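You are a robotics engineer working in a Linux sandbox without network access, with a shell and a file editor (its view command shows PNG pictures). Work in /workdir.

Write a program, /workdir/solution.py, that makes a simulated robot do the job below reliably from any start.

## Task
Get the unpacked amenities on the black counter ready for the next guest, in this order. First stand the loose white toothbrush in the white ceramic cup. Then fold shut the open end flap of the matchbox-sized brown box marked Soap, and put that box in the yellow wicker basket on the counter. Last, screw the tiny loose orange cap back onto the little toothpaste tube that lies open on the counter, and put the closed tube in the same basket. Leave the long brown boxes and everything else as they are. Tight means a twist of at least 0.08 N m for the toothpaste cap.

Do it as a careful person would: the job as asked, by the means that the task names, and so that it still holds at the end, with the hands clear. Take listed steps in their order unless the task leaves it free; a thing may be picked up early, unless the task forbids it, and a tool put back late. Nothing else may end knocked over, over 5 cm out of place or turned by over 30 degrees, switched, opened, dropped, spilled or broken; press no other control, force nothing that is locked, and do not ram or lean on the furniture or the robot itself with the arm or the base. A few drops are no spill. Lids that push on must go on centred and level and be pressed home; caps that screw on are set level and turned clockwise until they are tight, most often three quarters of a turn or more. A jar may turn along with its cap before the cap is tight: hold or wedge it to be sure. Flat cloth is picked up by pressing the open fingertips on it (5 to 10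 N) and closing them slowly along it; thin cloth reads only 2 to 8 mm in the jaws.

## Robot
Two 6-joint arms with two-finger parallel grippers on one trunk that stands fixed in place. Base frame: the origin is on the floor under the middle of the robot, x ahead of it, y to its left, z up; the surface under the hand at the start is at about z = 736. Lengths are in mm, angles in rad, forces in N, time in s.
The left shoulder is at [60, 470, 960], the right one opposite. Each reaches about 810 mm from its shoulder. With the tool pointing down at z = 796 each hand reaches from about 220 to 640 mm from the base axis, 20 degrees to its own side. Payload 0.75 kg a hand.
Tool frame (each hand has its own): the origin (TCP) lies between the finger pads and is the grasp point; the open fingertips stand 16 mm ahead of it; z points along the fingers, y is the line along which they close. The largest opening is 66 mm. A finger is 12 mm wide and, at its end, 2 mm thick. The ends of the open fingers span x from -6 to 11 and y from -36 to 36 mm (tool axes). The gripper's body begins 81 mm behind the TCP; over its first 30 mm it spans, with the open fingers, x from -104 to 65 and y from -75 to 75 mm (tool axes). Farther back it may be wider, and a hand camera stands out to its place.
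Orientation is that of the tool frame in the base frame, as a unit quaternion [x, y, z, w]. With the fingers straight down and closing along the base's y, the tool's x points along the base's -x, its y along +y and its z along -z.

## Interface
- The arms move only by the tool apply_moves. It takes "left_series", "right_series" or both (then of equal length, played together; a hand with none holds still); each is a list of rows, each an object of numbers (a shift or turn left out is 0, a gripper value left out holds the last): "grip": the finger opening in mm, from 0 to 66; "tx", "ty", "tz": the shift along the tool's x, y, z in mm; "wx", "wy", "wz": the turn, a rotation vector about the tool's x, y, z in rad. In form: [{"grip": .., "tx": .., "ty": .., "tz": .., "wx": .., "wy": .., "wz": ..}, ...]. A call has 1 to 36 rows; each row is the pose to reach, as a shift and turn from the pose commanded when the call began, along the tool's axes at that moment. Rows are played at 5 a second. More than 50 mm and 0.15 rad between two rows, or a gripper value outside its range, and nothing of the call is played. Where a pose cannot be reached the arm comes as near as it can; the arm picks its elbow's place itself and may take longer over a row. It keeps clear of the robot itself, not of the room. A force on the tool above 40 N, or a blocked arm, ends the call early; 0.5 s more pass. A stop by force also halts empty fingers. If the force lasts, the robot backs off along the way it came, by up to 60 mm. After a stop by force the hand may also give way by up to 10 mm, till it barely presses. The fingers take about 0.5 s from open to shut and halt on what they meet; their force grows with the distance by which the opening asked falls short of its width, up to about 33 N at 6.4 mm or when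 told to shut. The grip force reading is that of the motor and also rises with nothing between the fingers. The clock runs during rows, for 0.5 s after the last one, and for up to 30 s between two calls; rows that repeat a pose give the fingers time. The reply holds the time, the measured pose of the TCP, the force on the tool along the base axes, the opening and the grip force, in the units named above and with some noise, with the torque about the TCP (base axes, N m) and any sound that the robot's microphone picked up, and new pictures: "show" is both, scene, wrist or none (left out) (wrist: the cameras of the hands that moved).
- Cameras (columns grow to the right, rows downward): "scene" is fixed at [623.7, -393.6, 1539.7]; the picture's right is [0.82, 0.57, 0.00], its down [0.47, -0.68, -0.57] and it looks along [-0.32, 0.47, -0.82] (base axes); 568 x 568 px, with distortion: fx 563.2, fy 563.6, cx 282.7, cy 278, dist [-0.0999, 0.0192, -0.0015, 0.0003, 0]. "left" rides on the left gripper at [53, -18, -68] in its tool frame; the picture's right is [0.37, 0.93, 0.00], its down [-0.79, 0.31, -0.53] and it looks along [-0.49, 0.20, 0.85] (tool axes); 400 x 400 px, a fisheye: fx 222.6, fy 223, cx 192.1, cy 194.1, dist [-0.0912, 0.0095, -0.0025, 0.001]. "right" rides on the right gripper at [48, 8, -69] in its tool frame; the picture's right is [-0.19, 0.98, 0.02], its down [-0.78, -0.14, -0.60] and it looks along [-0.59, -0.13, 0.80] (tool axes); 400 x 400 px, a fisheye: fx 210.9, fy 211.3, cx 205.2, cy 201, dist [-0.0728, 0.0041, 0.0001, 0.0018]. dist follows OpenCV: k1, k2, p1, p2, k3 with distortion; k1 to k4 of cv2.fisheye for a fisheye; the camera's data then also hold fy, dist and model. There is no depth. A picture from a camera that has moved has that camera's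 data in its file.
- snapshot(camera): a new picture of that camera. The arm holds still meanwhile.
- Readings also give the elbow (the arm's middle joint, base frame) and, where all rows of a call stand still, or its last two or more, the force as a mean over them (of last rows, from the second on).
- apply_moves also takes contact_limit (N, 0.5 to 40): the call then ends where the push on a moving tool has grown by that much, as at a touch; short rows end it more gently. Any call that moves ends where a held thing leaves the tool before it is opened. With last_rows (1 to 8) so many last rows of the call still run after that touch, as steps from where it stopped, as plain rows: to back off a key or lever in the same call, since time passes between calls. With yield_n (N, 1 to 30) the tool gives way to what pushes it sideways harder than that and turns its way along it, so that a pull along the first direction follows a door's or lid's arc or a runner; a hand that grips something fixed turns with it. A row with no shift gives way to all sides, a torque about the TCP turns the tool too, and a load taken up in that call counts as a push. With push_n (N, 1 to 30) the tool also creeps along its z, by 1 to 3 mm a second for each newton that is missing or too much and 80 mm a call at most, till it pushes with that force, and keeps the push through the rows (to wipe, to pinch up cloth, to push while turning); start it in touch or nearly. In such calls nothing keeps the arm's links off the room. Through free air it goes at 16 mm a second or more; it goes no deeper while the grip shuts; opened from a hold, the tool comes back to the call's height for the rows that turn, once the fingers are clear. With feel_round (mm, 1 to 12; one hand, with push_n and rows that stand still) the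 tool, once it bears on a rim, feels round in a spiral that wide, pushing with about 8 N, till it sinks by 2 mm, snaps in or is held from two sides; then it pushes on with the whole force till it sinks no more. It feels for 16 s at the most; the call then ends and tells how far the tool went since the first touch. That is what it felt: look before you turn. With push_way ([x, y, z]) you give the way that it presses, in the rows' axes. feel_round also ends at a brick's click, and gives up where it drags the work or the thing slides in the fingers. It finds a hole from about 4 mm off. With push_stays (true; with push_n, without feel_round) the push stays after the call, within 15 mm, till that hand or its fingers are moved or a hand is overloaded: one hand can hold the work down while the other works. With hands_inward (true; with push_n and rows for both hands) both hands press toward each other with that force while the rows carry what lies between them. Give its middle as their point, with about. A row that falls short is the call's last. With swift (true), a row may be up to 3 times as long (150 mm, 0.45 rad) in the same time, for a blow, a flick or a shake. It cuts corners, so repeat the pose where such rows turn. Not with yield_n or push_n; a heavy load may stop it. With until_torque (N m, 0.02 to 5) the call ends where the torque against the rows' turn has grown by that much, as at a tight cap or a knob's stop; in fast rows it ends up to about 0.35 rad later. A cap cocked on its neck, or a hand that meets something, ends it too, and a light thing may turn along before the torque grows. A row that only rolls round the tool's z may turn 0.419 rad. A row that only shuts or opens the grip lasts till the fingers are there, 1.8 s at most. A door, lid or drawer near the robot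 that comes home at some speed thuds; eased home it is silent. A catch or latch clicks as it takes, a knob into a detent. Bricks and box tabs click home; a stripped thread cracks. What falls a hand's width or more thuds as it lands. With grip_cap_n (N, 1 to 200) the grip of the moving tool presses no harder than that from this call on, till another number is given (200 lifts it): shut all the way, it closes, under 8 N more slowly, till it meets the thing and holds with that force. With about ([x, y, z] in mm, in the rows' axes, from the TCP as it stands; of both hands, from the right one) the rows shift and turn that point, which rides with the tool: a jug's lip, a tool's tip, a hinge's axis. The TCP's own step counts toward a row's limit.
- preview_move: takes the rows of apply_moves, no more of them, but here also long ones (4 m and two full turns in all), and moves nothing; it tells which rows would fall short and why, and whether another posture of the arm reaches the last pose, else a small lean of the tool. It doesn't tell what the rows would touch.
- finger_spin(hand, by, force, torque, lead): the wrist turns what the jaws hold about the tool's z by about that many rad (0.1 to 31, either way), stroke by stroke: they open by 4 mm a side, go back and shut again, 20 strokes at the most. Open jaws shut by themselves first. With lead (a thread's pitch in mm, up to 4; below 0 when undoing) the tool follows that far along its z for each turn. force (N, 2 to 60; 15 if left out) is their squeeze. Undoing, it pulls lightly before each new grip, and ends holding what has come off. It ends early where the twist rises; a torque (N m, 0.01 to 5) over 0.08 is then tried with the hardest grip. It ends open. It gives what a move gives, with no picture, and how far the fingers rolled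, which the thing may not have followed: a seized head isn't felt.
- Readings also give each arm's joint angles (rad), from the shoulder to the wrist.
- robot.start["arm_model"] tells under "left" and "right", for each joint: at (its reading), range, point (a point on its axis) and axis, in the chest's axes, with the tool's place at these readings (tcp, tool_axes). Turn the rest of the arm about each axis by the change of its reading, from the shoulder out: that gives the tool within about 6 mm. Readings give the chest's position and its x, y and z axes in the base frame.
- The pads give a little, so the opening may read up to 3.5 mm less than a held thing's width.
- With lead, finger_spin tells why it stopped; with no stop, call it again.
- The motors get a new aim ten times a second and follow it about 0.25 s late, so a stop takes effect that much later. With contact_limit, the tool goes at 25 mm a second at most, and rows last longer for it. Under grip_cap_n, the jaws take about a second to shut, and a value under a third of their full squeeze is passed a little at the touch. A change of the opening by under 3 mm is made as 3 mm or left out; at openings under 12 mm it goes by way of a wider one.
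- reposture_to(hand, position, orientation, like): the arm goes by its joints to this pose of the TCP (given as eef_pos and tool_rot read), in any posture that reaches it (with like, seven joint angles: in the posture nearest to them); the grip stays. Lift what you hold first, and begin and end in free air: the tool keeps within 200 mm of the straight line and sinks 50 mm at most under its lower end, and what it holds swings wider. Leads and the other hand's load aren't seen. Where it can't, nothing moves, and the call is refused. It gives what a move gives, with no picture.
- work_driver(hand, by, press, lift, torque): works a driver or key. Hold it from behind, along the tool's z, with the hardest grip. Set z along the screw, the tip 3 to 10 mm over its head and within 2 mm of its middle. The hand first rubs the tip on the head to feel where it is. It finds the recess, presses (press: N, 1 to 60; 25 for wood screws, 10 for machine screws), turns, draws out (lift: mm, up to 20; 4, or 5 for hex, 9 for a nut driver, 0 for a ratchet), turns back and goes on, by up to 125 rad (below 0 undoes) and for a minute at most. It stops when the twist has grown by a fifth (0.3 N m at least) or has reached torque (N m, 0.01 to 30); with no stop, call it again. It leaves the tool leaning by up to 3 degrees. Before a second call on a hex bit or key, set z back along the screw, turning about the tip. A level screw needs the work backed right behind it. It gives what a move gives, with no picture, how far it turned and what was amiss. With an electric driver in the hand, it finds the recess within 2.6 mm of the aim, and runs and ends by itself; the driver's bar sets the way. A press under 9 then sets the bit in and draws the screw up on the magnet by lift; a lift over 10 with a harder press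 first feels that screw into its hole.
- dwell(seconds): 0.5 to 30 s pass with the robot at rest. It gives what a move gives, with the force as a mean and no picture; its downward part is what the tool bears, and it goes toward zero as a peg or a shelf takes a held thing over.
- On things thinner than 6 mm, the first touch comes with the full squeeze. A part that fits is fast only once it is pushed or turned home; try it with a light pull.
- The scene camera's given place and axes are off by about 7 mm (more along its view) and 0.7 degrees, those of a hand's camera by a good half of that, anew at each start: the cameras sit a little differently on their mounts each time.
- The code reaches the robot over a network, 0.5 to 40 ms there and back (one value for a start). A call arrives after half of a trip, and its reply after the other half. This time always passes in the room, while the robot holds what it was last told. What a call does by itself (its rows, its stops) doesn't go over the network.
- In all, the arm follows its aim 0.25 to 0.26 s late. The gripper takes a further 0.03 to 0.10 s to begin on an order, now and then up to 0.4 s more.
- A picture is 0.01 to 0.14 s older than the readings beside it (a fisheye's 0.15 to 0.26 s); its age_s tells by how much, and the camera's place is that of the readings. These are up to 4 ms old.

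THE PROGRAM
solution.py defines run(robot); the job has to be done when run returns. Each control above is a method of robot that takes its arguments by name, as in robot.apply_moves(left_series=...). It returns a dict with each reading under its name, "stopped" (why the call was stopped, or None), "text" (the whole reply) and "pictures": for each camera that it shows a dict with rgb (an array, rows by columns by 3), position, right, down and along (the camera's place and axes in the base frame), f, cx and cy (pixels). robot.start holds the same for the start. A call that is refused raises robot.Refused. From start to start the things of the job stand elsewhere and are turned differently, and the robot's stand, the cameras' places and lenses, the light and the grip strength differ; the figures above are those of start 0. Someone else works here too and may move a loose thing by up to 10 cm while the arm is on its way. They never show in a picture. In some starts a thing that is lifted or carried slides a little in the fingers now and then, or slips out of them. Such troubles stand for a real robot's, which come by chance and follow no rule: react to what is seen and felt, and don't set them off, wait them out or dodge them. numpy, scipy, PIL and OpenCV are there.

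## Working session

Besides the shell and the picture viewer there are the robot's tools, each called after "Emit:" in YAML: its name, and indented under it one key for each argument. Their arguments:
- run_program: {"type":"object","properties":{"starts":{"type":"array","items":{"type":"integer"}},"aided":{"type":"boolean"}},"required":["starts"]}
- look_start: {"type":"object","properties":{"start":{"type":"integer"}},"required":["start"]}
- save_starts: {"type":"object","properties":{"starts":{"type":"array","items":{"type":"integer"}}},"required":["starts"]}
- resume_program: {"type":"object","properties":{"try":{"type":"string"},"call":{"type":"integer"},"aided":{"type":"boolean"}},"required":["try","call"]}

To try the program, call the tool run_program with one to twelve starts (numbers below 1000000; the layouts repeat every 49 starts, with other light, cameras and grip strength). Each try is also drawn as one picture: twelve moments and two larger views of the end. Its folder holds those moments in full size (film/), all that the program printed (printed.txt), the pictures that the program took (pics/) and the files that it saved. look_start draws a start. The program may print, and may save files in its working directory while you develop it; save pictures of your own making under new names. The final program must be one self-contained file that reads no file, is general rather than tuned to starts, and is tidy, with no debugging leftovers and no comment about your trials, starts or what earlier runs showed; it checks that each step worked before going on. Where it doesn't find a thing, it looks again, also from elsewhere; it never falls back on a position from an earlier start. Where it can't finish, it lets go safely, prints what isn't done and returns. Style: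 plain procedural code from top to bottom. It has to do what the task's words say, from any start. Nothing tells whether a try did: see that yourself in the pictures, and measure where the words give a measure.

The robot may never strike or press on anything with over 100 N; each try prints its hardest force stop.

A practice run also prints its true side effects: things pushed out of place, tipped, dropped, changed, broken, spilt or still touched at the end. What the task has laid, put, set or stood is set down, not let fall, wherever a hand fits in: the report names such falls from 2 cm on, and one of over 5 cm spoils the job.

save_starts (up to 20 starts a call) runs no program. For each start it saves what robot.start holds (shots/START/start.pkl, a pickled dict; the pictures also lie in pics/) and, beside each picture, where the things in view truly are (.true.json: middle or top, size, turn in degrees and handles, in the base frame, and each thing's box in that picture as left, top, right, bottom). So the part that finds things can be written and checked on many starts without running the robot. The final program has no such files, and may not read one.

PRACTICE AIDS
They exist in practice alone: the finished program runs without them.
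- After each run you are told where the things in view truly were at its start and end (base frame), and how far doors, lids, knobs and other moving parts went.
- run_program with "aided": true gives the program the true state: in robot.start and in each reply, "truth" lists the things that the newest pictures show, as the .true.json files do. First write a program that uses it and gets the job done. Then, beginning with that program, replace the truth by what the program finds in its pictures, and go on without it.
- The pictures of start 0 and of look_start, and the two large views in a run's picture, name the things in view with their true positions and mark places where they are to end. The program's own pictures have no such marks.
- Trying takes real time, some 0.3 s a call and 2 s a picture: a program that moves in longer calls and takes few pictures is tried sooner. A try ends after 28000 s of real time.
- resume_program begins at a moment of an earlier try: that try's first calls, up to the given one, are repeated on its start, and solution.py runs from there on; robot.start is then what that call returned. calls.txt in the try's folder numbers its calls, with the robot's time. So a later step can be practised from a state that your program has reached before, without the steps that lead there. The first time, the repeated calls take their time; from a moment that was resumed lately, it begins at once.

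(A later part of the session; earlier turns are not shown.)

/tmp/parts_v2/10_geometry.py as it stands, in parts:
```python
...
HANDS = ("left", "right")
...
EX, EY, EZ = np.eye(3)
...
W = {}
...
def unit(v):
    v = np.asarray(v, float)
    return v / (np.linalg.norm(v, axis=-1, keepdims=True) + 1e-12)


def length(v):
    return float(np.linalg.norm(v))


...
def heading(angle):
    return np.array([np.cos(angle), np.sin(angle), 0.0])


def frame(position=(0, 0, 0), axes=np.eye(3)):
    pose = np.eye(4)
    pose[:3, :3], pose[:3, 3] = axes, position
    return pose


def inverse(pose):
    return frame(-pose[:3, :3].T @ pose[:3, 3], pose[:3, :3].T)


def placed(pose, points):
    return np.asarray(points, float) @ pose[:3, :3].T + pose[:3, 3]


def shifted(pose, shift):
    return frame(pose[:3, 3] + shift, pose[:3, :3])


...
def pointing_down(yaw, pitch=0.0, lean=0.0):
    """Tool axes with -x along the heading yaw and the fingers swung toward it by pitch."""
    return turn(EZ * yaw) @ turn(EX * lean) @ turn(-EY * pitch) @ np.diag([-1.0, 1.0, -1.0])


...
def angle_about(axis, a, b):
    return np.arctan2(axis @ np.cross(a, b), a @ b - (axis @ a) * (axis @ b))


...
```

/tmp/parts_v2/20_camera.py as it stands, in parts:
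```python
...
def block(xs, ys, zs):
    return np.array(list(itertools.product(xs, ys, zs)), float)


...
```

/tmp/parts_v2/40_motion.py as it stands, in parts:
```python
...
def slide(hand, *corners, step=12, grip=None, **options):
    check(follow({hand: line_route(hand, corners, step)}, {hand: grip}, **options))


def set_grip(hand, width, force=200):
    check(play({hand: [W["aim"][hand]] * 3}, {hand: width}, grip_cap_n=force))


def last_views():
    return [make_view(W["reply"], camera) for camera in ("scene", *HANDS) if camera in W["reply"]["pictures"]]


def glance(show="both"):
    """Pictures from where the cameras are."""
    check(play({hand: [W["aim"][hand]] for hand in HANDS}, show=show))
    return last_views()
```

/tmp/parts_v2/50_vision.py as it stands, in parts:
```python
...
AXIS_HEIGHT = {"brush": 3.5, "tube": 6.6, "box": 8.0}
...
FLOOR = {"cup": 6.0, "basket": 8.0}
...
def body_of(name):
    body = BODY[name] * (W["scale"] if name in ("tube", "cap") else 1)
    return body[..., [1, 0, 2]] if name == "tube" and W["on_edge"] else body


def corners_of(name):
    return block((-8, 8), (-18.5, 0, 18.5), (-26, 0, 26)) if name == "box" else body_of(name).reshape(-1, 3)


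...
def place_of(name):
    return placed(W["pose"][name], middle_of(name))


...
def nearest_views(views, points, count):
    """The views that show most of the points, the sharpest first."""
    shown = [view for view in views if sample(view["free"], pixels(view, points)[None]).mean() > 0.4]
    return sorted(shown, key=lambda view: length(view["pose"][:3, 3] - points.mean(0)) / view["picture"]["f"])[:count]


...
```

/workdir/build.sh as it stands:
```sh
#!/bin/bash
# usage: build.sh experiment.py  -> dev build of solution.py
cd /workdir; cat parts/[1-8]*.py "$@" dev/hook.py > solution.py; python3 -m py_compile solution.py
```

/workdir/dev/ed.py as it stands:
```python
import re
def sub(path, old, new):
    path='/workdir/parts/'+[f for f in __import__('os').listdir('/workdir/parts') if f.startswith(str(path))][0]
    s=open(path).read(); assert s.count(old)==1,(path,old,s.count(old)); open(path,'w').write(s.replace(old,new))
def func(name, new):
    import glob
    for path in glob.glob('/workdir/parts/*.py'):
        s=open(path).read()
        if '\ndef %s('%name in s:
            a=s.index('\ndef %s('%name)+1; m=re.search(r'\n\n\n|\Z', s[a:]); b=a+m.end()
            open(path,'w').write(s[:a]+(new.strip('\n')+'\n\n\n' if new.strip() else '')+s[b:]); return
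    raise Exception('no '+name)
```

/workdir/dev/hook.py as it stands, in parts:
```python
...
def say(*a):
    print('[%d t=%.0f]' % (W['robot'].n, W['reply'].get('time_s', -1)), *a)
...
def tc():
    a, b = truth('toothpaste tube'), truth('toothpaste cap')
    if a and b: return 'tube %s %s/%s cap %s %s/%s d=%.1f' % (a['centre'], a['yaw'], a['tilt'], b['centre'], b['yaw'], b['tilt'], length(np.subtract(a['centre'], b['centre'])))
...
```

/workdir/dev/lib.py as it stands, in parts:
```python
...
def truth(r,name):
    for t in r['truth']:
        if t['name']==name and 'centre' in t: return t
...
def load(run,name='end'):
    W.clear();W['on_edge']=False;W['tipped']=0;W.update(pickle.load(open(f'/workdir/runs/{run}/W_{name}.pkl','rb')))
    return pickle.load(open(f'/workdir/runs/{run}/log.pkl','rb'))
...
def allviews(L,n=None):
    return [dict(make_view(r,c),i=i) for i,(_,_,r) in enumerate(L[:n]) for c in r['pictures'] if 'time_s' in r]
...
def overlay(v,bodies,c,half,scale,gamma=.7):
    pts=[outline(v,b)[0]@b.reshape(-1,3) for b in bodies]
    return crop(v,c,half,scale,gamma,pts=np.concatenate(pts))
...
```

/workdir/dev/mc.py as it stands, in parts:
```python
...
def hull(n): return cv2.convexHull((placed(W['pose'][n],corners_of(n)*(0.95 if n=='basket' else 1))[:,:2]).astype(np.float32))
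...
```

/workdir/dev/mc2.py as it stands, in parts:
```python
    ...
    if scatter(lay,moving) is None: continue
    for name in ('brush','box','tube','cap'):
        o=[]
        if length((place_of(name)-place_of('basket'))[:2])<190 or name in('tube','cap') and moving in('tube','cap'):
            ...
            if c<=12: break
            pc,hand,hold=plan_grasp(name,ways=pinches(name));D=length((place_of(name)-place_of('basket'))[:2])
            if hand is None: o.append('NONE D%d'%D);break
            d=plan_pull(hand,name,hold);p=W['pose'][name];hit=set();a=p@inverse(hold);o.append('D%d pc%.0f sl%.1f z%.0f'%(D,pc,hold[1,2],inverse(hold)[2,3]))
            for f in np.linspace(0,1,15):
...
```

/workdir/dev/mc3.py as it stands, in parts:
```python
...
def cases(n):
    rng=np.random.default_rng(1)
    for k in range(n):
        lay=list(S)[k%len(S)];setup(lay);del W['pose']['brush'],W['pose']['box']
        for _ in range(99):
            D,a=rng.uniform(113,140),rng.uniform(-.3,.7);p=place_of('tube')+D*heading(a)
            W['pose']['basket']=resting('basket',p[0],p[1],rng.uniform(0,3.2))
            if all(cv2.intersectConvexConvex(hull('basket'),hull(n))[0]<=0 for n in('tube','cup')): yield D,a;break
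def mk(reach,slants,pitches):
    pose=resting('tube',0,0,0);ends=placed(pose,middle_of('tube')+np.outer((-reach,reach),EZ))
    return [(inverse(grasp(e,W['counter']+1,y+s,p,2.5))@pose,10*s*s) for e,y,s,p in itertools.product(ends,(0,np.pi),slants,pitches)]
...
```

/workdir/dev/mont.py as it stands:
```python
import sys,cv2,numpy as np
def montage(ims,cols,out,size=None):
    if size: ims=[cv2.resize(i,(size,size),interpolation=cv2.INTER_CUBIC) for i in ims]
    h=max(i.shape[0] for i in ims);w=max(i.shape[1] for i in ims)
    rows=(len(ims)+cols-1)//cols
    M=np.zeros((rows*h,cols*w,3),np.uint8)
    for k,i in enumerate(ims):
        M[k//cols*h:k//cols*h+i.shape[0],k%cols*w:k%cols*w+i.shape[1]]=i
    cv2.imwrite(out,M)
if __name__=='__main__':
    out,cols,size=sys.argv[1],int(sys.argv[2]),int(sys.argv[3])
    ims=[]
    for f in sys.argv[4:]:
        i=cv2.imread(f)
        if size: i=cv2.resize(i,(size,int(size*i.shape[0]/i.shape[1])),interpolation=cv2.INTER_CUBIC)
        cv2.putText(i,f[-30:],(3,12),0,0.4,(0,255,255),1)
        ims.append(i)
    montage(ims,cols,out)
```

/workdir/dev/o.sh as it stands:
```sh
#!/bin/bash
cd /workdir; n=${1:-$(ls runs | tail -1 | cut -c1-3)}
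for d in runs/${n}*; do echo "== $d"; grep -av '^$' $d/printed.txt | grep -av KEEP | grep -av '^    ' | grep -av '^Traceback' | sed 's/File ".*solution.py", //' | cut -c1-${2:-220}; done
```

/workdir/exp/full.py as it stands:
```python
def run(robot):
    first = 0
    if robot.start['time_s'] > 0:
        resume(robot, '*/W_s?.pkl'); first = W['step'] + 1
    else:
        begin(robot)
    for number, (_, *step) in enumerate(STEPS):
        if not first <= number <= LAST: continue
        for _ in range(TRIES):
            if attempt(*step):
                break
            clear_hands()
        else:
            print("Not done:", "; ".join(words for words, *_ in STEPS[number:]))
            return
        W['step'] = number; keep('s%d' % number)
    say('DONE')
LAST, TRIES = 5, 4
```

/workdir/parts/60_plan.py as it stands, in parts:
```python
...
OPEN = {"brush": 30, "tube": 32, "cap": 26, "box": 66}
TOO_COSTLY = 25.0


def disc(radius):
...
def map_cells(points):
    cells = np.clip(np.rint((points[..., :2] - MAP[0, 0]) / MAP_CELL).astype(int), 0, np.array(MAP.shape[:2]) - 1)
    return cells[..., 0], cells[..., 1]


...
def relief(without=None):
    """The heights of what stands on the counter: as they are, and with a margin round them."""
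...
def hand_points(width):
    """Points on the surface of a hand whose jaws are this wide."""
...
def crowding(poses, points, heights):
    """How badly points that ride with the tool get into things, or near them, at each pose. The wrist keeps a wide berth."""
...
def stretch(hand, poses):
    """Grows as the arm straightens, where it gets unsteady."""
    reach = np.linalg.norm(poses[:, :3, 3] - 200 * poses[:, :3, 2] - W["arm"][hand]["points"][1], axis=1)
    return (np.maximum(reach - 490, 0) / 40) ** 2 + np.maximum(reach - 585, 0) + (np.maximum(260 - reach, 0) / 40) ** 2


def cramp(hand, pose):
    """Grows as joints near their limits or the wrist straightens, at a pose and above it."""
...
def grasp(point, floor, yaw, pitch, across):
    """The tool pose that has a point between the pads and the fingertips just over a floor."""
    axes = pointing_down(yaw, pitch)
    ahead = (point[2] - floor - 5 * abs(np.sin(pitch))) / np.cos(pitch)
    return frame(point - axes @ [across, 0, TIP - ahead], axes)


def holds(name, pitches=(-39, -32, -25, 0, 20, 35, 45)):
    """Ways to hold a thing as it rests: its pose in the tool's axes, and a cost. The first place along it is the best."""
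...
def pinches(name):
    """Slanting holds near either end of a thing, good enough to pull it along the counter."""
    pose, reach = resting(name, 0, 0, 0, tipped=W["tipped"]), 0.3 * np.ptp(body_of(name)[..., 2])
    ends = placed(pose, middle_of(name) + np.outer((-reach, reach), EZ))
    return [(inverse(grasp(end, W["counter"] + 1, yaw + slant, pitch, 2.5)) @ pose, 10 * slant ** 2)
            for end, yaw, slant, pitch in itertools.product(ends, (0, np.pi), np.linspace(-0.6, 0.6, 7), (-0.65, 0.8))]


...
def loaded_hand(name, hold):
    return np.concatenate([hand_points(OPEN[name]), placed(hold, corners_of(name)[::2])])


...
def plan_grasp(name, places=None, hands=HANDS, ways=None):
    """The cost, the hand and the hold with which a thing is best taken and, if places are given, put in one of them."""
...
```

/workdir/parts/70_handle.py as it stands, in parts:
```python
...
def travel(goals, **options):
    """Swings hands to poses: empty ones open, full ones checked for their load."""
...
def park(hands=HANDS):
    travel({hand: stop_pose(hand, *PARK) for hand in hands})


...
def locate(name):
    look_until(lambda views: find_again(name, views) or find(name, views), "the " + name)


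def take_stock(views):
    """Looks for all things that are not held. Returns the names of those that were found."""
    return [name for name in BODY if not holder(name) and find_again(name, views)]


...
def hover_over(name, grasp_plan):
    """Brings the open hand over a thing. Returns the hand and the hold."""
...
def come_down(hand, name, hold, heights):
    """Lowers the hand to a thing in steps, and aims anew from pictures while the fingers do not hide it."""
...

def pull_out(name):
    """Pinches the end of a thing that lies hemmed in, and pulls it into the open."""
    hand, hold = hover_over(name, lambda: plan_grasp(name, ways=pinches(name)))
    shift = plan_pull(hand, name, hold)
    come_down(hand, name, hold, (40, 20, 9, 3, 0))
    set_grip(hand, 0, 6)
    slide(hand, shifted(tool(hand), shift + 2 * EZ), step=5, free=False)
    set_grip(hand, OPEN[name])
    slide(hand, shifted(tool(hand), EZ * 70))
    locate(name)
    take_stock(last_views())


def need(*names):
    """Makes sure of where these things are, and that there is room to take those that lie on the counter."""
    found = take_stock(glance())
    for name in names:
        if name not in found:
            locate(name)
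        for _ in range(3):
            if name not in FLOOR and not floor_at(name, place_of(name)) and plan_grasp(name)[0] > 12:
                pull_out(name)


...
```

```bash
cd /workdir && cat > /tmp/t.py <<'E'
exec(open('/workdir/dev/mc3.py').read())
P=hand_points(32)
for D,a in cases(36):
    if plan_grasp('tube',ways=mk(21,np.linspace(-.8,.8,9),(-.7,.9)))[0]<25: continue
    H=relief('tube');V=list(itertools.product(('tail','neck'),(0,1),np.linspace(-.8,.8,9).round(1),(-.7,.9)))
    poses=np.array([W['pose']['tube']@inverse(h) for h,_ in mk(21,np.linspace(-.8,.8,9),(-.7,.9))]);c=crowding(poses,P,H);k=c.argmin()
    at=placed(poses[k],P);pen=H[0][map_cells(at)]+W['counter']-at[:,2];j=pen.argmax()
    print('D%d a%.1f'%(D,a),[str(x) for x in V[k]],'crowd %.0f'%c[k],P[j].round(),'h',H[0][map_cells(at)][j].round(),'pen %.0f'%pen[j],'r %.0f'%length(at[j,:2]-place_of('basket')[:2]),[(h[0],stretch(h,poses[k:k+1]).round()[0].item(),round(float(cramp(h,poses[k])),1)) for h in HANDS])
E
export OMP_NUM_THREADS=1 OPENBLAS_NUM_THREADS=1; python /tmp/t.py; python - <<'E'
exec(open('/workdir/dev/lib.py').read())
L=load('061_start43');V=allviews(L)
W['pose']['basket']=W['pose']['basket']
c=place_of('basket');V=[v for v in V if v['camera']!='scene' and v['i']>10]
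V=sorted(nearest_views(V,placed(W['pose']['basket'],corners_of('basket')),99),key=lambda v:v['pose'][2,3])[:3]
montage([overlay(v,[placed(W['pose']['basket'],body_of('basket'))],c,130,1.5) for v in V],3,'/tmp/a.png')
E
```

```text
D118 a-0.0 ['neck', '1', '-0.8', '0.9'] crowd 67 [ -2. -16.  16.] h 52.0 pen 43 r 108 [('l', 172.0, inf), ('r', 0.0, inf)]
D120 a-0.1 ['tail', '0', '0.8', '0.9'] crowd 98 [-2. 16. 16.] h 72.0 pen 63 r 114 [('l', 0.0, 4.0), ('r', 5.0, inf)]
D118 a-0.2 ['tail', '0', '0.8', '0.9'] crowd 64 [-2. 19. 16.] h 49.0 pen 40 r 109 [('l', 0.0, 6.2), ('r', 4.0, inf)]
D117 a0.1 ['neck', '1', '-0.8', '0.9'] crowd 67 [ -2. -16.  16.] h 52.0 pen 43 r 110 [('l', 172.0, inf), ('r', 0.0, inf)]
D113 a-0.0 ['tail', '1', '-0.8', '0.9'] crowd 79 [  8. -16.  16.] h 52.0 pen 51 r 103 [('l', 162.0, inf), ('r', 0.0, inf)]
D114 a-0.0 ['neck', '1', '-0.8', '0.9'] crowd 79 [  8. -19.  16.] h 52.0 pen 51 r 108 [('l', 246.0, inf), ('r', 0.0, inf)]
D121 a0.0 ['neck', '1', '-0.6', '0.9'] crowd 67 [ -2. -16.  16.] h 52.0 pen 43 r 109 [('l', 133.0, inf), ('r', 0.0, inf)]
```

View /tmp/a.png

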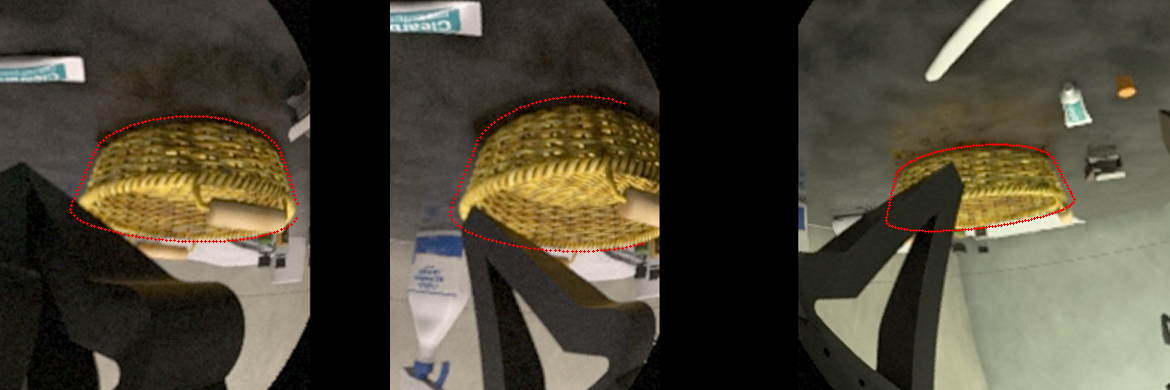

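```bash
cd /workdir && python - <<'E'
exec(open('dev/ed.py').read())
func('pinches','')
func('plan_pull','''
def plan_pinch(name):
    """Plans a slanting hold just short of either end of a thing. From there the fingertips can slide in under a rim."""
    pose, heights, points = W["pose"][name], relief(name), hand_points(OPEN[name])
    reach, ways = np.ptp(body_of(name)[..., 2]) / 2 - 10, []
    for outward, slant, pitch in itertools.product((pose[:3, 2], -pose[:3, 2]), np.linspace(-0.6, 0.6, 7), (-0.7, 0.85)):
        yaw = angle_about(EZ, EX, -outward) + slant
        pinch = grasp(place_of(name) + reach * outward, W["counter"] + 1, yaw + np.pi * (pitch < 0), pitch, 2.5)
        ways.append((inverse(shifted(pinch, -SLIDE_IN * heading(yaw))) @ pose,
                     10 * slant ** 2 + crowding(pinch[None], points[points[:, 2] < -25], heights)[0]))
    return plan_grasp(name, ways=ways)


def plan_pull(hand, name, hold):
    """The shift along the counter that has a clear path and leaves the most room to take a thing."""
    heights, ways = relief(name), np.array([inverse(way) for way, _ in holds(name)])

    def hindrance(shift):
        path = np.array([shifted(W["pose"][name], unit(shift) * part) for part in np.arange(10, length(shift) + 1, 5)])
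        return (crowding(path @ inverse(hold), loaded_hand(name, hold), heights).max() + cramp(hand, path[-1] @ inverse(hold))
                + 0.2 * crowding(path[-1] @ ways, hand_points(OPEN[name]), heights).min() + length(shift) / 50)

    return min((far * heading(yaw) for far in (45, 75) for yaw in np.radians(range(0, 360, 10))), key=hindrance)
''')
sub(60,'TOO_COSTLY = 25.0\n','TOO_COSTLY = 25.0\nSLIDE_IN = 15.0\n')
func('pull_out','''
def pull_out(name):
    """Pinches the end of a thing that lies hemmed in, and pulls it into the open."""
    hand, hold = hover_over(name, lambda: plan_pinch(name))
    come_down(hand, name, hold, (40, 20, 9, 2))
    pose = W["pose"][name] @ inverse(hold)
    pinch = shifted(pose, SLIDE_IN * unit(pose[:3, 2] * (1, 1, 0)))
    end = shifted(pinch, plan_pull(hand, name, hold) + 2 * EZ)
    slide(hand, pinch, step=4)
    set_grip(hand, 0, 6)
    slide(hand, end, step=5, free=False)
    set_grip(hand, OPEN[name])
    slide(hand, shifted(end, EZ * 70))
    locate(name)
    take_stock(last_views())
''')
sub(70,'if name not in FLOOR and not floor_at','if name in AXIS_HEIGHT and not floor_at')
s=open('dev/mc2.py').read().replace('plan_grasp(name,ways=pinches(name))','plan_pinch(name)').replace("'tube','cap'):\n        o=[]","'tube'):\n        o=[]")
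open('dev/mc2.py','w').write(s)
E
cat > /tmp/t.py <<'E'
exec(open('/workdir/dev/mc3.py').read())
n=0
for D,a in cases(60):
    if plan_grasp('tube')[0]<=12: continue
    pc,hand,hold=plan_pinch('tube');name='tube'
    if hand is None: print('D%d NONE'%D,end=' | ');continue
    d=plan_pull(hand,name,hold);p=W['pose'][name];hit=set()
    for f in np.linspace(0,1,15):
        W['pose'][name]=shifted(p,d*f);hit|={n for n in W['pose'] if n!=name and cv2.intersectConvexConvex(hull(name),hull(n))[0]>0}
    print('D%d %s pc%d sl%.1f z%d %d/%d'%(D,hand[0],pc,hold[1,2],inverse(hold)[2,3],np.degrees(np.arctan2(d[1],d[0])),length(d)),*hit,'->%d'%plan_grasp('tube')[0],end=' | ')
E
export OMP_NUM_THREADS=1 OPENBLAS_NUM_THREADS=1; python /tmp/t.py & timeout 500 python dev/mc2.py > /tmp/m.txt; wait; echo; cat /tmp/m.txt
```

```text
D138 l pc3 sl-0.2 z-79 90/75 ->0 | D135 r pc1 sl-0.0 z13 -120/45 ->0 | D125 l pc10 sl-0.4 z-78 90/75 ->0 | D118 r pc17 sl-0.4 z11 -120/45 cap ->2 | D120 r pc6 sl-0.4 z11 -109/45 ->0 | D120 l pc12 sl-0.4 z-73 90/75 ->0 | D126 l pc7 sl-0.2 z-80 119/44 ->1 | D129 l pc6 sl-0.2 z-80 -160/45 cap ->0 | D126 r pc2 sl-0.2 z12 -120/45 cap ->0 | D134 l pc4 sl-0.2 z-76 110/45 ->0 | D118 l pc19 sl-0.6 z-76 110/75 ->0 | D137 r pc2 sl-0.2 z12 -90/45 ->0 | D135 l pc2 sl0.0 z-81 140/45 ->1 | D117 r pc16 sl0.6 z10 100/74 ->3 | D131 l pc3 sl0.0 z-79 119/44 ->0 | D113 NONE | D132 r pc1 sl-0.0 z13 -100/45 ->0 | D122 r pc6 sl-0.2 z12 -100/45 ->1 | D139 l pc1 sl-0.2 z-75 110/45 ->0 | D114 r pc8 sl-0.6 z9 -90/75 basket ->2 | D131 l pc3 sl-0.2 z-75 110/45 ->1 | D124 r pc0 sl-0.2 z12 170/45 cap ->0 | D122 r pc6 sl-0.4 z11 -130/45 cap ->0 | D115 l pc12 sl-0.6 z-71 150/45 ->1 | D121 l pc13 sl-0.6 z-72 119/44 ->2 | D131 r pc4 sl-0.4 z11 -100/45 ->0 | D126 r pc0 sl-0.2 z12 -170/45 cap ->0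 | D133 r pc2 sl-0.2 z12 -140/44 cap ->0 | D135 l pc5 sl-0.0 z-80 110/45 ->1 | D118 r pc8 sl-0.4 z11 -120/45 cap ->0 | D135 r pc6 sl-0.6 z9 -90/45 ->1 | D129 r pc1 sl-0.2 z12 -100/45 ->0 | D121 r pc5 sl-0.4 z11 -120/45 cap ->0 | D123 r pc4 sl-0.2 z12 -109/45 ->0 | D133 r pc2 sl-0.2 z12 119/44 ->1 | D139 l pc3 sl0.0 z-81 119/44 ->0 | D125 l pc14 sl-0.4 z-74 140/75 ->0 | D116 r pc17 sl-0.4 z11 90/75 ->3 | D133 r pc1 sl-0.2 z12 -100/45 ->0 | D113 NONE | D128 l pc6 sl-0.2 z-80 140/45 ->1 | D117 r pc7 sl-0.4 z11 -130/45 cap ->0 | D132 r pc4 sl-0.4 z11 110/45 ->1 | D114 l pc14 sl-0.4 z-77 140/75 ->0 | D127 r pc3 sl-0.4 z11 -120/45 ->0 | D116 l pc11 sl-0.6 z-75 -120/45 cap ->3 | 
basket 31 tube D126 pc1 sl-0.2 z13 | 25 r -140 x0 cap -> 0
basket 30 tube D125 pc2 sl-0.2 z13 | 25 r -100 x0  -> 0
basket 18 box D136 pc2 sl-0.2 z-40 | 25 l 150 x0  -> 0
basket 13 tube D115 pc17 sl0.6 z11 | 25 r -100 x4  -> 0
basket 23 tube D141 pc3 sl-0.2 z-75 | 25 l 100 x0  -> 1
basket 10 tube D125 pc2 sl-0.2 z13 | 25 r -160 x0 cap -> 0
basket 23 tube D138 pc2 sl-0.2 z13 | 25 r -109 x0  -> 0
basket 8 tube D134 pc4 sl-0.2 z-75 | 25 l 90 x0  -> 1
basket 25 tube D129 pc4 sl-0.2 z13 | 25 r -109 x0  -> 0
basket 11 tube D143 pc4 sl-0.2 z-80 | 25 l 110 x0  -> 1
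basket 10 tube D123 pc3 sl-0.4 z11 | 25 r -120 x0 cap -> 0
basket 25 tube D125 pc3 sl-0.2 z13 | 25 r -120 x0 cap -> 0
basket 21 tube D131 pc2 sl-0.2 z13 | 25 r -130 x0 cap -> 0
tube 22 tube D122 pc10 sl-0.4 z11 | 25 r -130 x0  -> 0
tube 11 tube D123 pc9 sl-0.4 z-79 | 25 l 90 x0  -> 0
tube 21 tube D132 pc1 sl-0.2 z13 | 13 r 150 x0  -> 0
tube 11 tube D122 pc9 sl-0.4 z-79 | 25 l 90 x0  -> 1
tube 10 tube D123 pc8 sl-0.4 z-74 | 25 l 170 x0  -> 0
tube 5 tube D139 pc2 sl-0.2 z-77 | 24 l 130 x0  -> 0
box 17 box D143 pc6 sl0.2 z-40 | 25 l 110 x2  -> 0
```

```bash
cd /workdir && python - <<'E'
exec(open('dev/ed.py').read())
func('plan_pull','''
def plan_pull(hand, name, hold):
    """The shift along the counter that has a clear path and leaves the most room to take a thing."""
    heights, points, ways = relief(name), hand_points(OPEN[name]), np.array([inverse(way) for way, _ in holds(name)])
    low, high = corners_of(name).min(0) - 3, corners_of(name).max(0) + 3
    footprint = block([0], np.linspace(low[1], high[1], 5), np.linspace(low[2], high[2], 12))

    def hindrance(shift):
        path = np.array([shifted(W["pose"][name], unit(shift) * part) for part in np.arange(10, length(shift) + 1, 5)])
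        return (crowding(path @ inverse(hold), points, heights).max() + cramp(hand, path[-1] @ inverse(hold))
                + 0.5 * crowding(path, footprint, np.minimum(heights, 12)).sum()
                + 0.1 * crowding(path[-1] @ ways, points, heights).min() + length(shift) / 50)

    return min((far * heading(yaw) for far in (45, 75) for yaw in np.radians(range(0, 360, 10))), key=hindrance)
''')
E
export OMP_NUM_THREADS=1 OPENBLAS_NUM_THREADS=1; time python /tmp/t.py
cat > exp/e37.py <<'E'
# set-up: the robot slides the basket next to a thing, then the job goes on
def hem(name, D, a):
    take_stock(glance())
    goal = place_of(name) + D * heading(a); c = place_of('basket'); d = (goal - c) * (1, 1, 0); u = unit(d)
    best = []
    for hand in HANDS:
        for flip in (0, np.pi):
            for pitch in (0, .3, -.3):
                p = frame((*(c + 88 * u)[:2], W['counter'] + 45), pointing_down(np.arctan2(u[1], u[0]) + np.pi / 2 + flip, pitch))
                best.append((stretch(hand, p[None])[0] + cramp(hand, p) + cramp(hand, shifted(p, d)) + abs(pitch), hand, p))
    _, hand, p = min(best, key=lambda b: b[0])
    p = shifted(p, -35 * u)
    travel({hand: shifted(p, EZ * 90)}); set_grip(hand, 0); slide(hand, p)
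    for _ in range(5):
        d = (goal - place_of('basket')) @ u
        if d < 2: break
        p = shifted(p, d * u); slide(hand, p, step=5, free=False); glance()
        W['pose']['basket'][:2, 3] = np.array(truth('counter basket')['centre'][:2]) + (place_of('cup') - truth('toothbrush cup')['centre'])[:2]
    slide(hand, shifted(p, -15 * u), shifted(p, -15 * u + EZ * 100)); park()
    print(take_stock(glance()))
    say('HEMMED', name, length((place_of(name) - place_of('basket'))[:2]), truth('counter basket')['centre'], truth('counter basket')['yaw'], plan_grasp(name)[0], tc())
_close = close_tube
def close_hemmed():
    if not W.get('hemmed'):
        W['hemmed'] = True
        rng = np.random.default_rng(int(W['counter'] * 1000))
        hem('tube', rng.uniform(116, 130), rng.uniform(-.1, .35))
    _close()
STEPS = STEPS[:4] + (('tube', close_hemmed),) + STEPS[5:]
_pull = pull_out
def pull_out(name):
    say('PULL', name); _pull(name)
    b = truth('counter basket'); say('PULLED', plan_grasp(name)[0], b and b['centre'], tc())
E
./build.sh exp/full.py exp/e37.py
```

```text
D138 l pc3 sl-0.2 z-79 110/45 ->1 | D135 r pc1 sl-0.0 z13 -109/45 ->0 | D125 l pc10 sl-0.4 z-78 119/44 ->1 | D118 r pc17 sl-0.4 z11 -130/45 cap ->0 | D120 r pc6 sl-0.4 z11 -109/45 ->0 | D120 l pc12 sl-0.4 z-73 130/45 ->3 | D126 l pc7 sl-0.2 z-80 110/45 ->1 | D129 l pc6 sl-0.2 z-80 130/45 ->1 | D126 r pc2 sl-0.2 z12 -100/45 ->0 | D134 l pc4 sl-0.2 z-76 119/44 ->0 | D118 l pc19 sl-0.6 z-76 110/75 ->0 | D137 r pc2 sl-0.2 z12 -100/45 ->0 | D135 l pc2 sl0.0 z-81 110/45 ->1 | D117 r pc16 sl0.6 z10 -109/45 ->3 | D131 l pc3 sl0.0 z-79 119/44 ->0 | D113 NONE | D132 r pc1 sl-0.0 z13 -90/45 ->0 | D122 r pc6 sl-0.2 z12 130/45 ->2 | D139 l pc1 sl-0.2 z-75 100/45 ->1 | D114 r pc8 sl-0.6 z9 -100/45 ->25 | D131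 l pc3 sl-0.2 z-75 100/45 ->1 | D124 r pc0 sl-0.2 z12 -109/45 ->0 | D122 r pc6 sl-0.4 z11 -100/45 ->2 | D115 l pc12 sl-0.6 z-71 140/45 ->2 | D121 l pc13 sl-0.6 z-72 119/44 ->2 | D131 r pc4 sl-0.4 z11 -109/45 ->0 | D126 r pc0 sl-0.2 z12 -109/45 ->0 | D133 r pc2 sl-0.2 z12 -109/45 ->0 | D135 l pc5 sl-0.0 z-80 110/45 ->1 | D118 r pc8 sl-0.4 z11 130/45 ->2 | D135 r pc6 sl-0.6 z9 -100/45 ->0 | D129 r pc1 sl-0.2 z12 -100/45 ->0 | D121 r pc5 sl-0.4 z11 130/45 ->3 | D123 r pc4 sl-0.2 z12 -109/45 ->0 | D133 r pc2 sl-0.2 z12 110/45 ->2 | D139 l pc3 sl0.0 z-81 119/44 ->0 | D125 l pc14 sl-0.4 z-74 140/45 ->0 | D116 r pc17 sl-0.4 z11 -69/45 basket ->25 | D133 r pc1 sl-0.2 z12 -100/45 ->0 | D113 NONE | D128 l pc6 sl-0.2 z-80 119/44 ->3 | D117 r pc7 sl-0.4 z11 180/45 cap ->12 | D132 r pc4 sl-0.4 z11 100/45 ->2 | D114 l pc14 sl-0.4 z-77 140/45 ->2 | D127 r pc3 sl-0.4 z11 -120/45 ->0 | D116 l pc11 sl-0.6 z-75 -120/45 cap ->3 | 
real	0m13.601s
user	0m11.535s
sys	0m2.064s
```

Emit:
resume_program:
  try: "060_start43"
  call: 68
  aided: true

```text
start 43: the program ran to its end; ended at 558 s after 189 calls; force stops 0; side effects: basket was pushed out of place; picture: runs/062_start43/film.png
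truly, at the start (base frame, mm): toothbrush middle [348.0, -266.0, 746.0], turned -147.0 degrees; toothbrush cup top [549.0, -301.0, 746.0], turned -76.0 degrees; right end flap middle [351.0, 31.0, 764.0], turned to 149.9 degrees (shut 0.0, open 165.0); soap box middle [361.0, 59.0, 748.0], turned -109.0 degrees; counter basket middle [499.0, -30.0, 775.0], turned 88.0 degrees; toothpaste tube middle [355.0, -133.0, 747.0], turned -4.0 degrees; left end flap middle [369.0, 83.0, 748.0], turned to -0.0 degrees (shut 0.0, open 165.0); toothpaste cap middle [317.0, -147.0, 746.0], turned -47.0 degrees; toothbrush cup middle [549.0, -301.0, 790.0], turned -76.0 degrees; shampoo bottle cap middle [619.0, 128.0, 808.0], turned -37.0 degrees; small shampoo bottle middle [619.0, 128.0, 776.0], turned -37.0 degrees; body wash bottle cap middle [644.0, 177.0, 808.0], turned -123.0 degrees; small body wash bottle middle [644.0, 177.0, 776.0], turned -123.0 degrees; comb box middle [642.0, -330.0, 746.0], turned 84.0 degrees; lotion bottle cap middle [642.0, 264.0, 808.0], turned -50.0 degrees; small steel bin middle [580.0, -540.0, 822.0], turned -67.0 degrees
truly, at the end (base frame, mm): toothbrush middle [560.0, -311.0, 826.0], turned -40.0 degrees; toothbrush cup top [549.0, -301.0, 746.0], turned -76.0 degrees; right end flap middle [438.0, -88.0, 755.0], turned to -0.0 degrees (shut 0.0, open 165.0); soap box middle [462.0, -79.0, 755.0], turned -160.0 degrees; counter basket middle [474.0, -106.0, 775.0], turned 92.0 degrees; toothpaste tube middle [493.0, -140.0, 754.0], turned 152.0 degrees; toothbrush cup middle [549.0, -301.0, 790.0], turned -76.0 degrees; toothpaste cap middle [508.0, -112.0, 754.0], turned 152.0 degrees; left end flap middle [486.0, -70.0,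 755.0], turned to -0.0 degrees (shut 0.0, open 165.0); lotion bottle cap middle [642.0, 264.0, 808.0], turned -50.0 degrees; shampoo bottle cap middle [619.0, 128.0, 808.0], turned -37.0 degrees; body wash bottle cap middle [644.0, 177.0, 808.0], turned -123.0 degrees; small lotion bottle middle [642.0, 264.0, 776.0], turned -50.0 degrees; small shampoo bottle middle [619.0, 128.0, 776.0], turned -37.0 degrees; small body wash bottle middle [644.0, 177.0, 776.0], turned -123.0 degrees; comb box middle [642.0, -330.0, 746.0], turned 84.0 degrees
truly, parts that move: right end flap turns from 0 (shut) to 165 (open) degrees: 149.9 at the start, -0 to 149.9 on the way, -0 at the end; left end flap turns from 0 (shut) to 165 (open) degrees: -0 at the start, -0 to -0 on the way, -0 at the end; right end flap turns from 0 (shut) to 165 (open) degrees: 149.9 at the start, 149.9 to 149.9 on the way, 149.9 at the end; left end flap turns from 0 (shut) to 165 (open) degrees: -0 at the start, -0 to -0 on the way, -0 at the end; left end flap turns from 0 (shut) to 165 (open) degrees: -0 at the start, -0 to -0 on the way, -0 at the end; right end flap turns from 0 (shut) to 165 (open) degrees: -0 at the start, -0 to -0 on the way, -0 at the end; spray bottle trigger turns from 0 (shut) to 20 (open) degrees: -0 at the start, -0 to -0 on the way, -0 at the end; left end flap turns from 0 (shut) to 165 (open) degrees: -0 at the start, -0 to -0 on the way, -0 at the end
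```

```bash
cd /workdir && dev/o.sh
```

```text
== runs/062_start43
['tube', 'cap', 'box', 'cup', 'basket']
[12 t=209] HEMMED tube 121.94719377026605 [475.0, -105.0, 775.0] 92.0 25.0 tube [355.0, -133.0, 747.0] -4.0/90 cap [317.0, -147.0, 746.0] -47.0/0 d=40.5
[13 t=210] PULL tube
[26 t=240] PULLED 1.3693049435367708 [475.0, -105.0, 775.0] tube [334.0, -168.0, 747.0] -14.0/90 cap [317.0, -147.0, 746.0] -47.0/0 d=27.0
  cap 0 True
[96 t=387] pushed True [-0.9  0.7 -2. ] q0.7 F18 10.4 d=-2.6 64/67
 T11 T9 T0 T14 T13 T13 signs 0[106 t=402] off -2.4 [-4.9 -1.3 16.1] q0.4 F-14 26.4 d=-4.0 65/65
 T6 T1 T11 T6 T16 T-1 T13 T0 T8 T7 T8 T13 T2 T2 T13 signs 0[130 t=437] off -4.2 [-3.7 -0.4 15.2] q0.5 F-13 26.4 d=-4.9 65/65
 T9 T14 T12 T4 T8 T27 T24 T27 signs 3[147 t=463] off -4.7 [ 0.6  0.4 12.9] q0.4 F-15 26.4 d=-6.2 65/65
 T24 T27 T29 signs 3[159 t=482] off -4.8 [-3.2  1.6 12.7] q0.4 F-13 26.4 d=-6.2 65/65
[189 t=558] DONE
```

```bash
cd /workdir; cat >> exp/e37.py <<'E'
class Enough(Exception): pass
def seat_cap(): say('DONE so far', tc()); raise Enough()
E
./build.sh exp/full.py exp/e37.py
```

```text
(no output)
```

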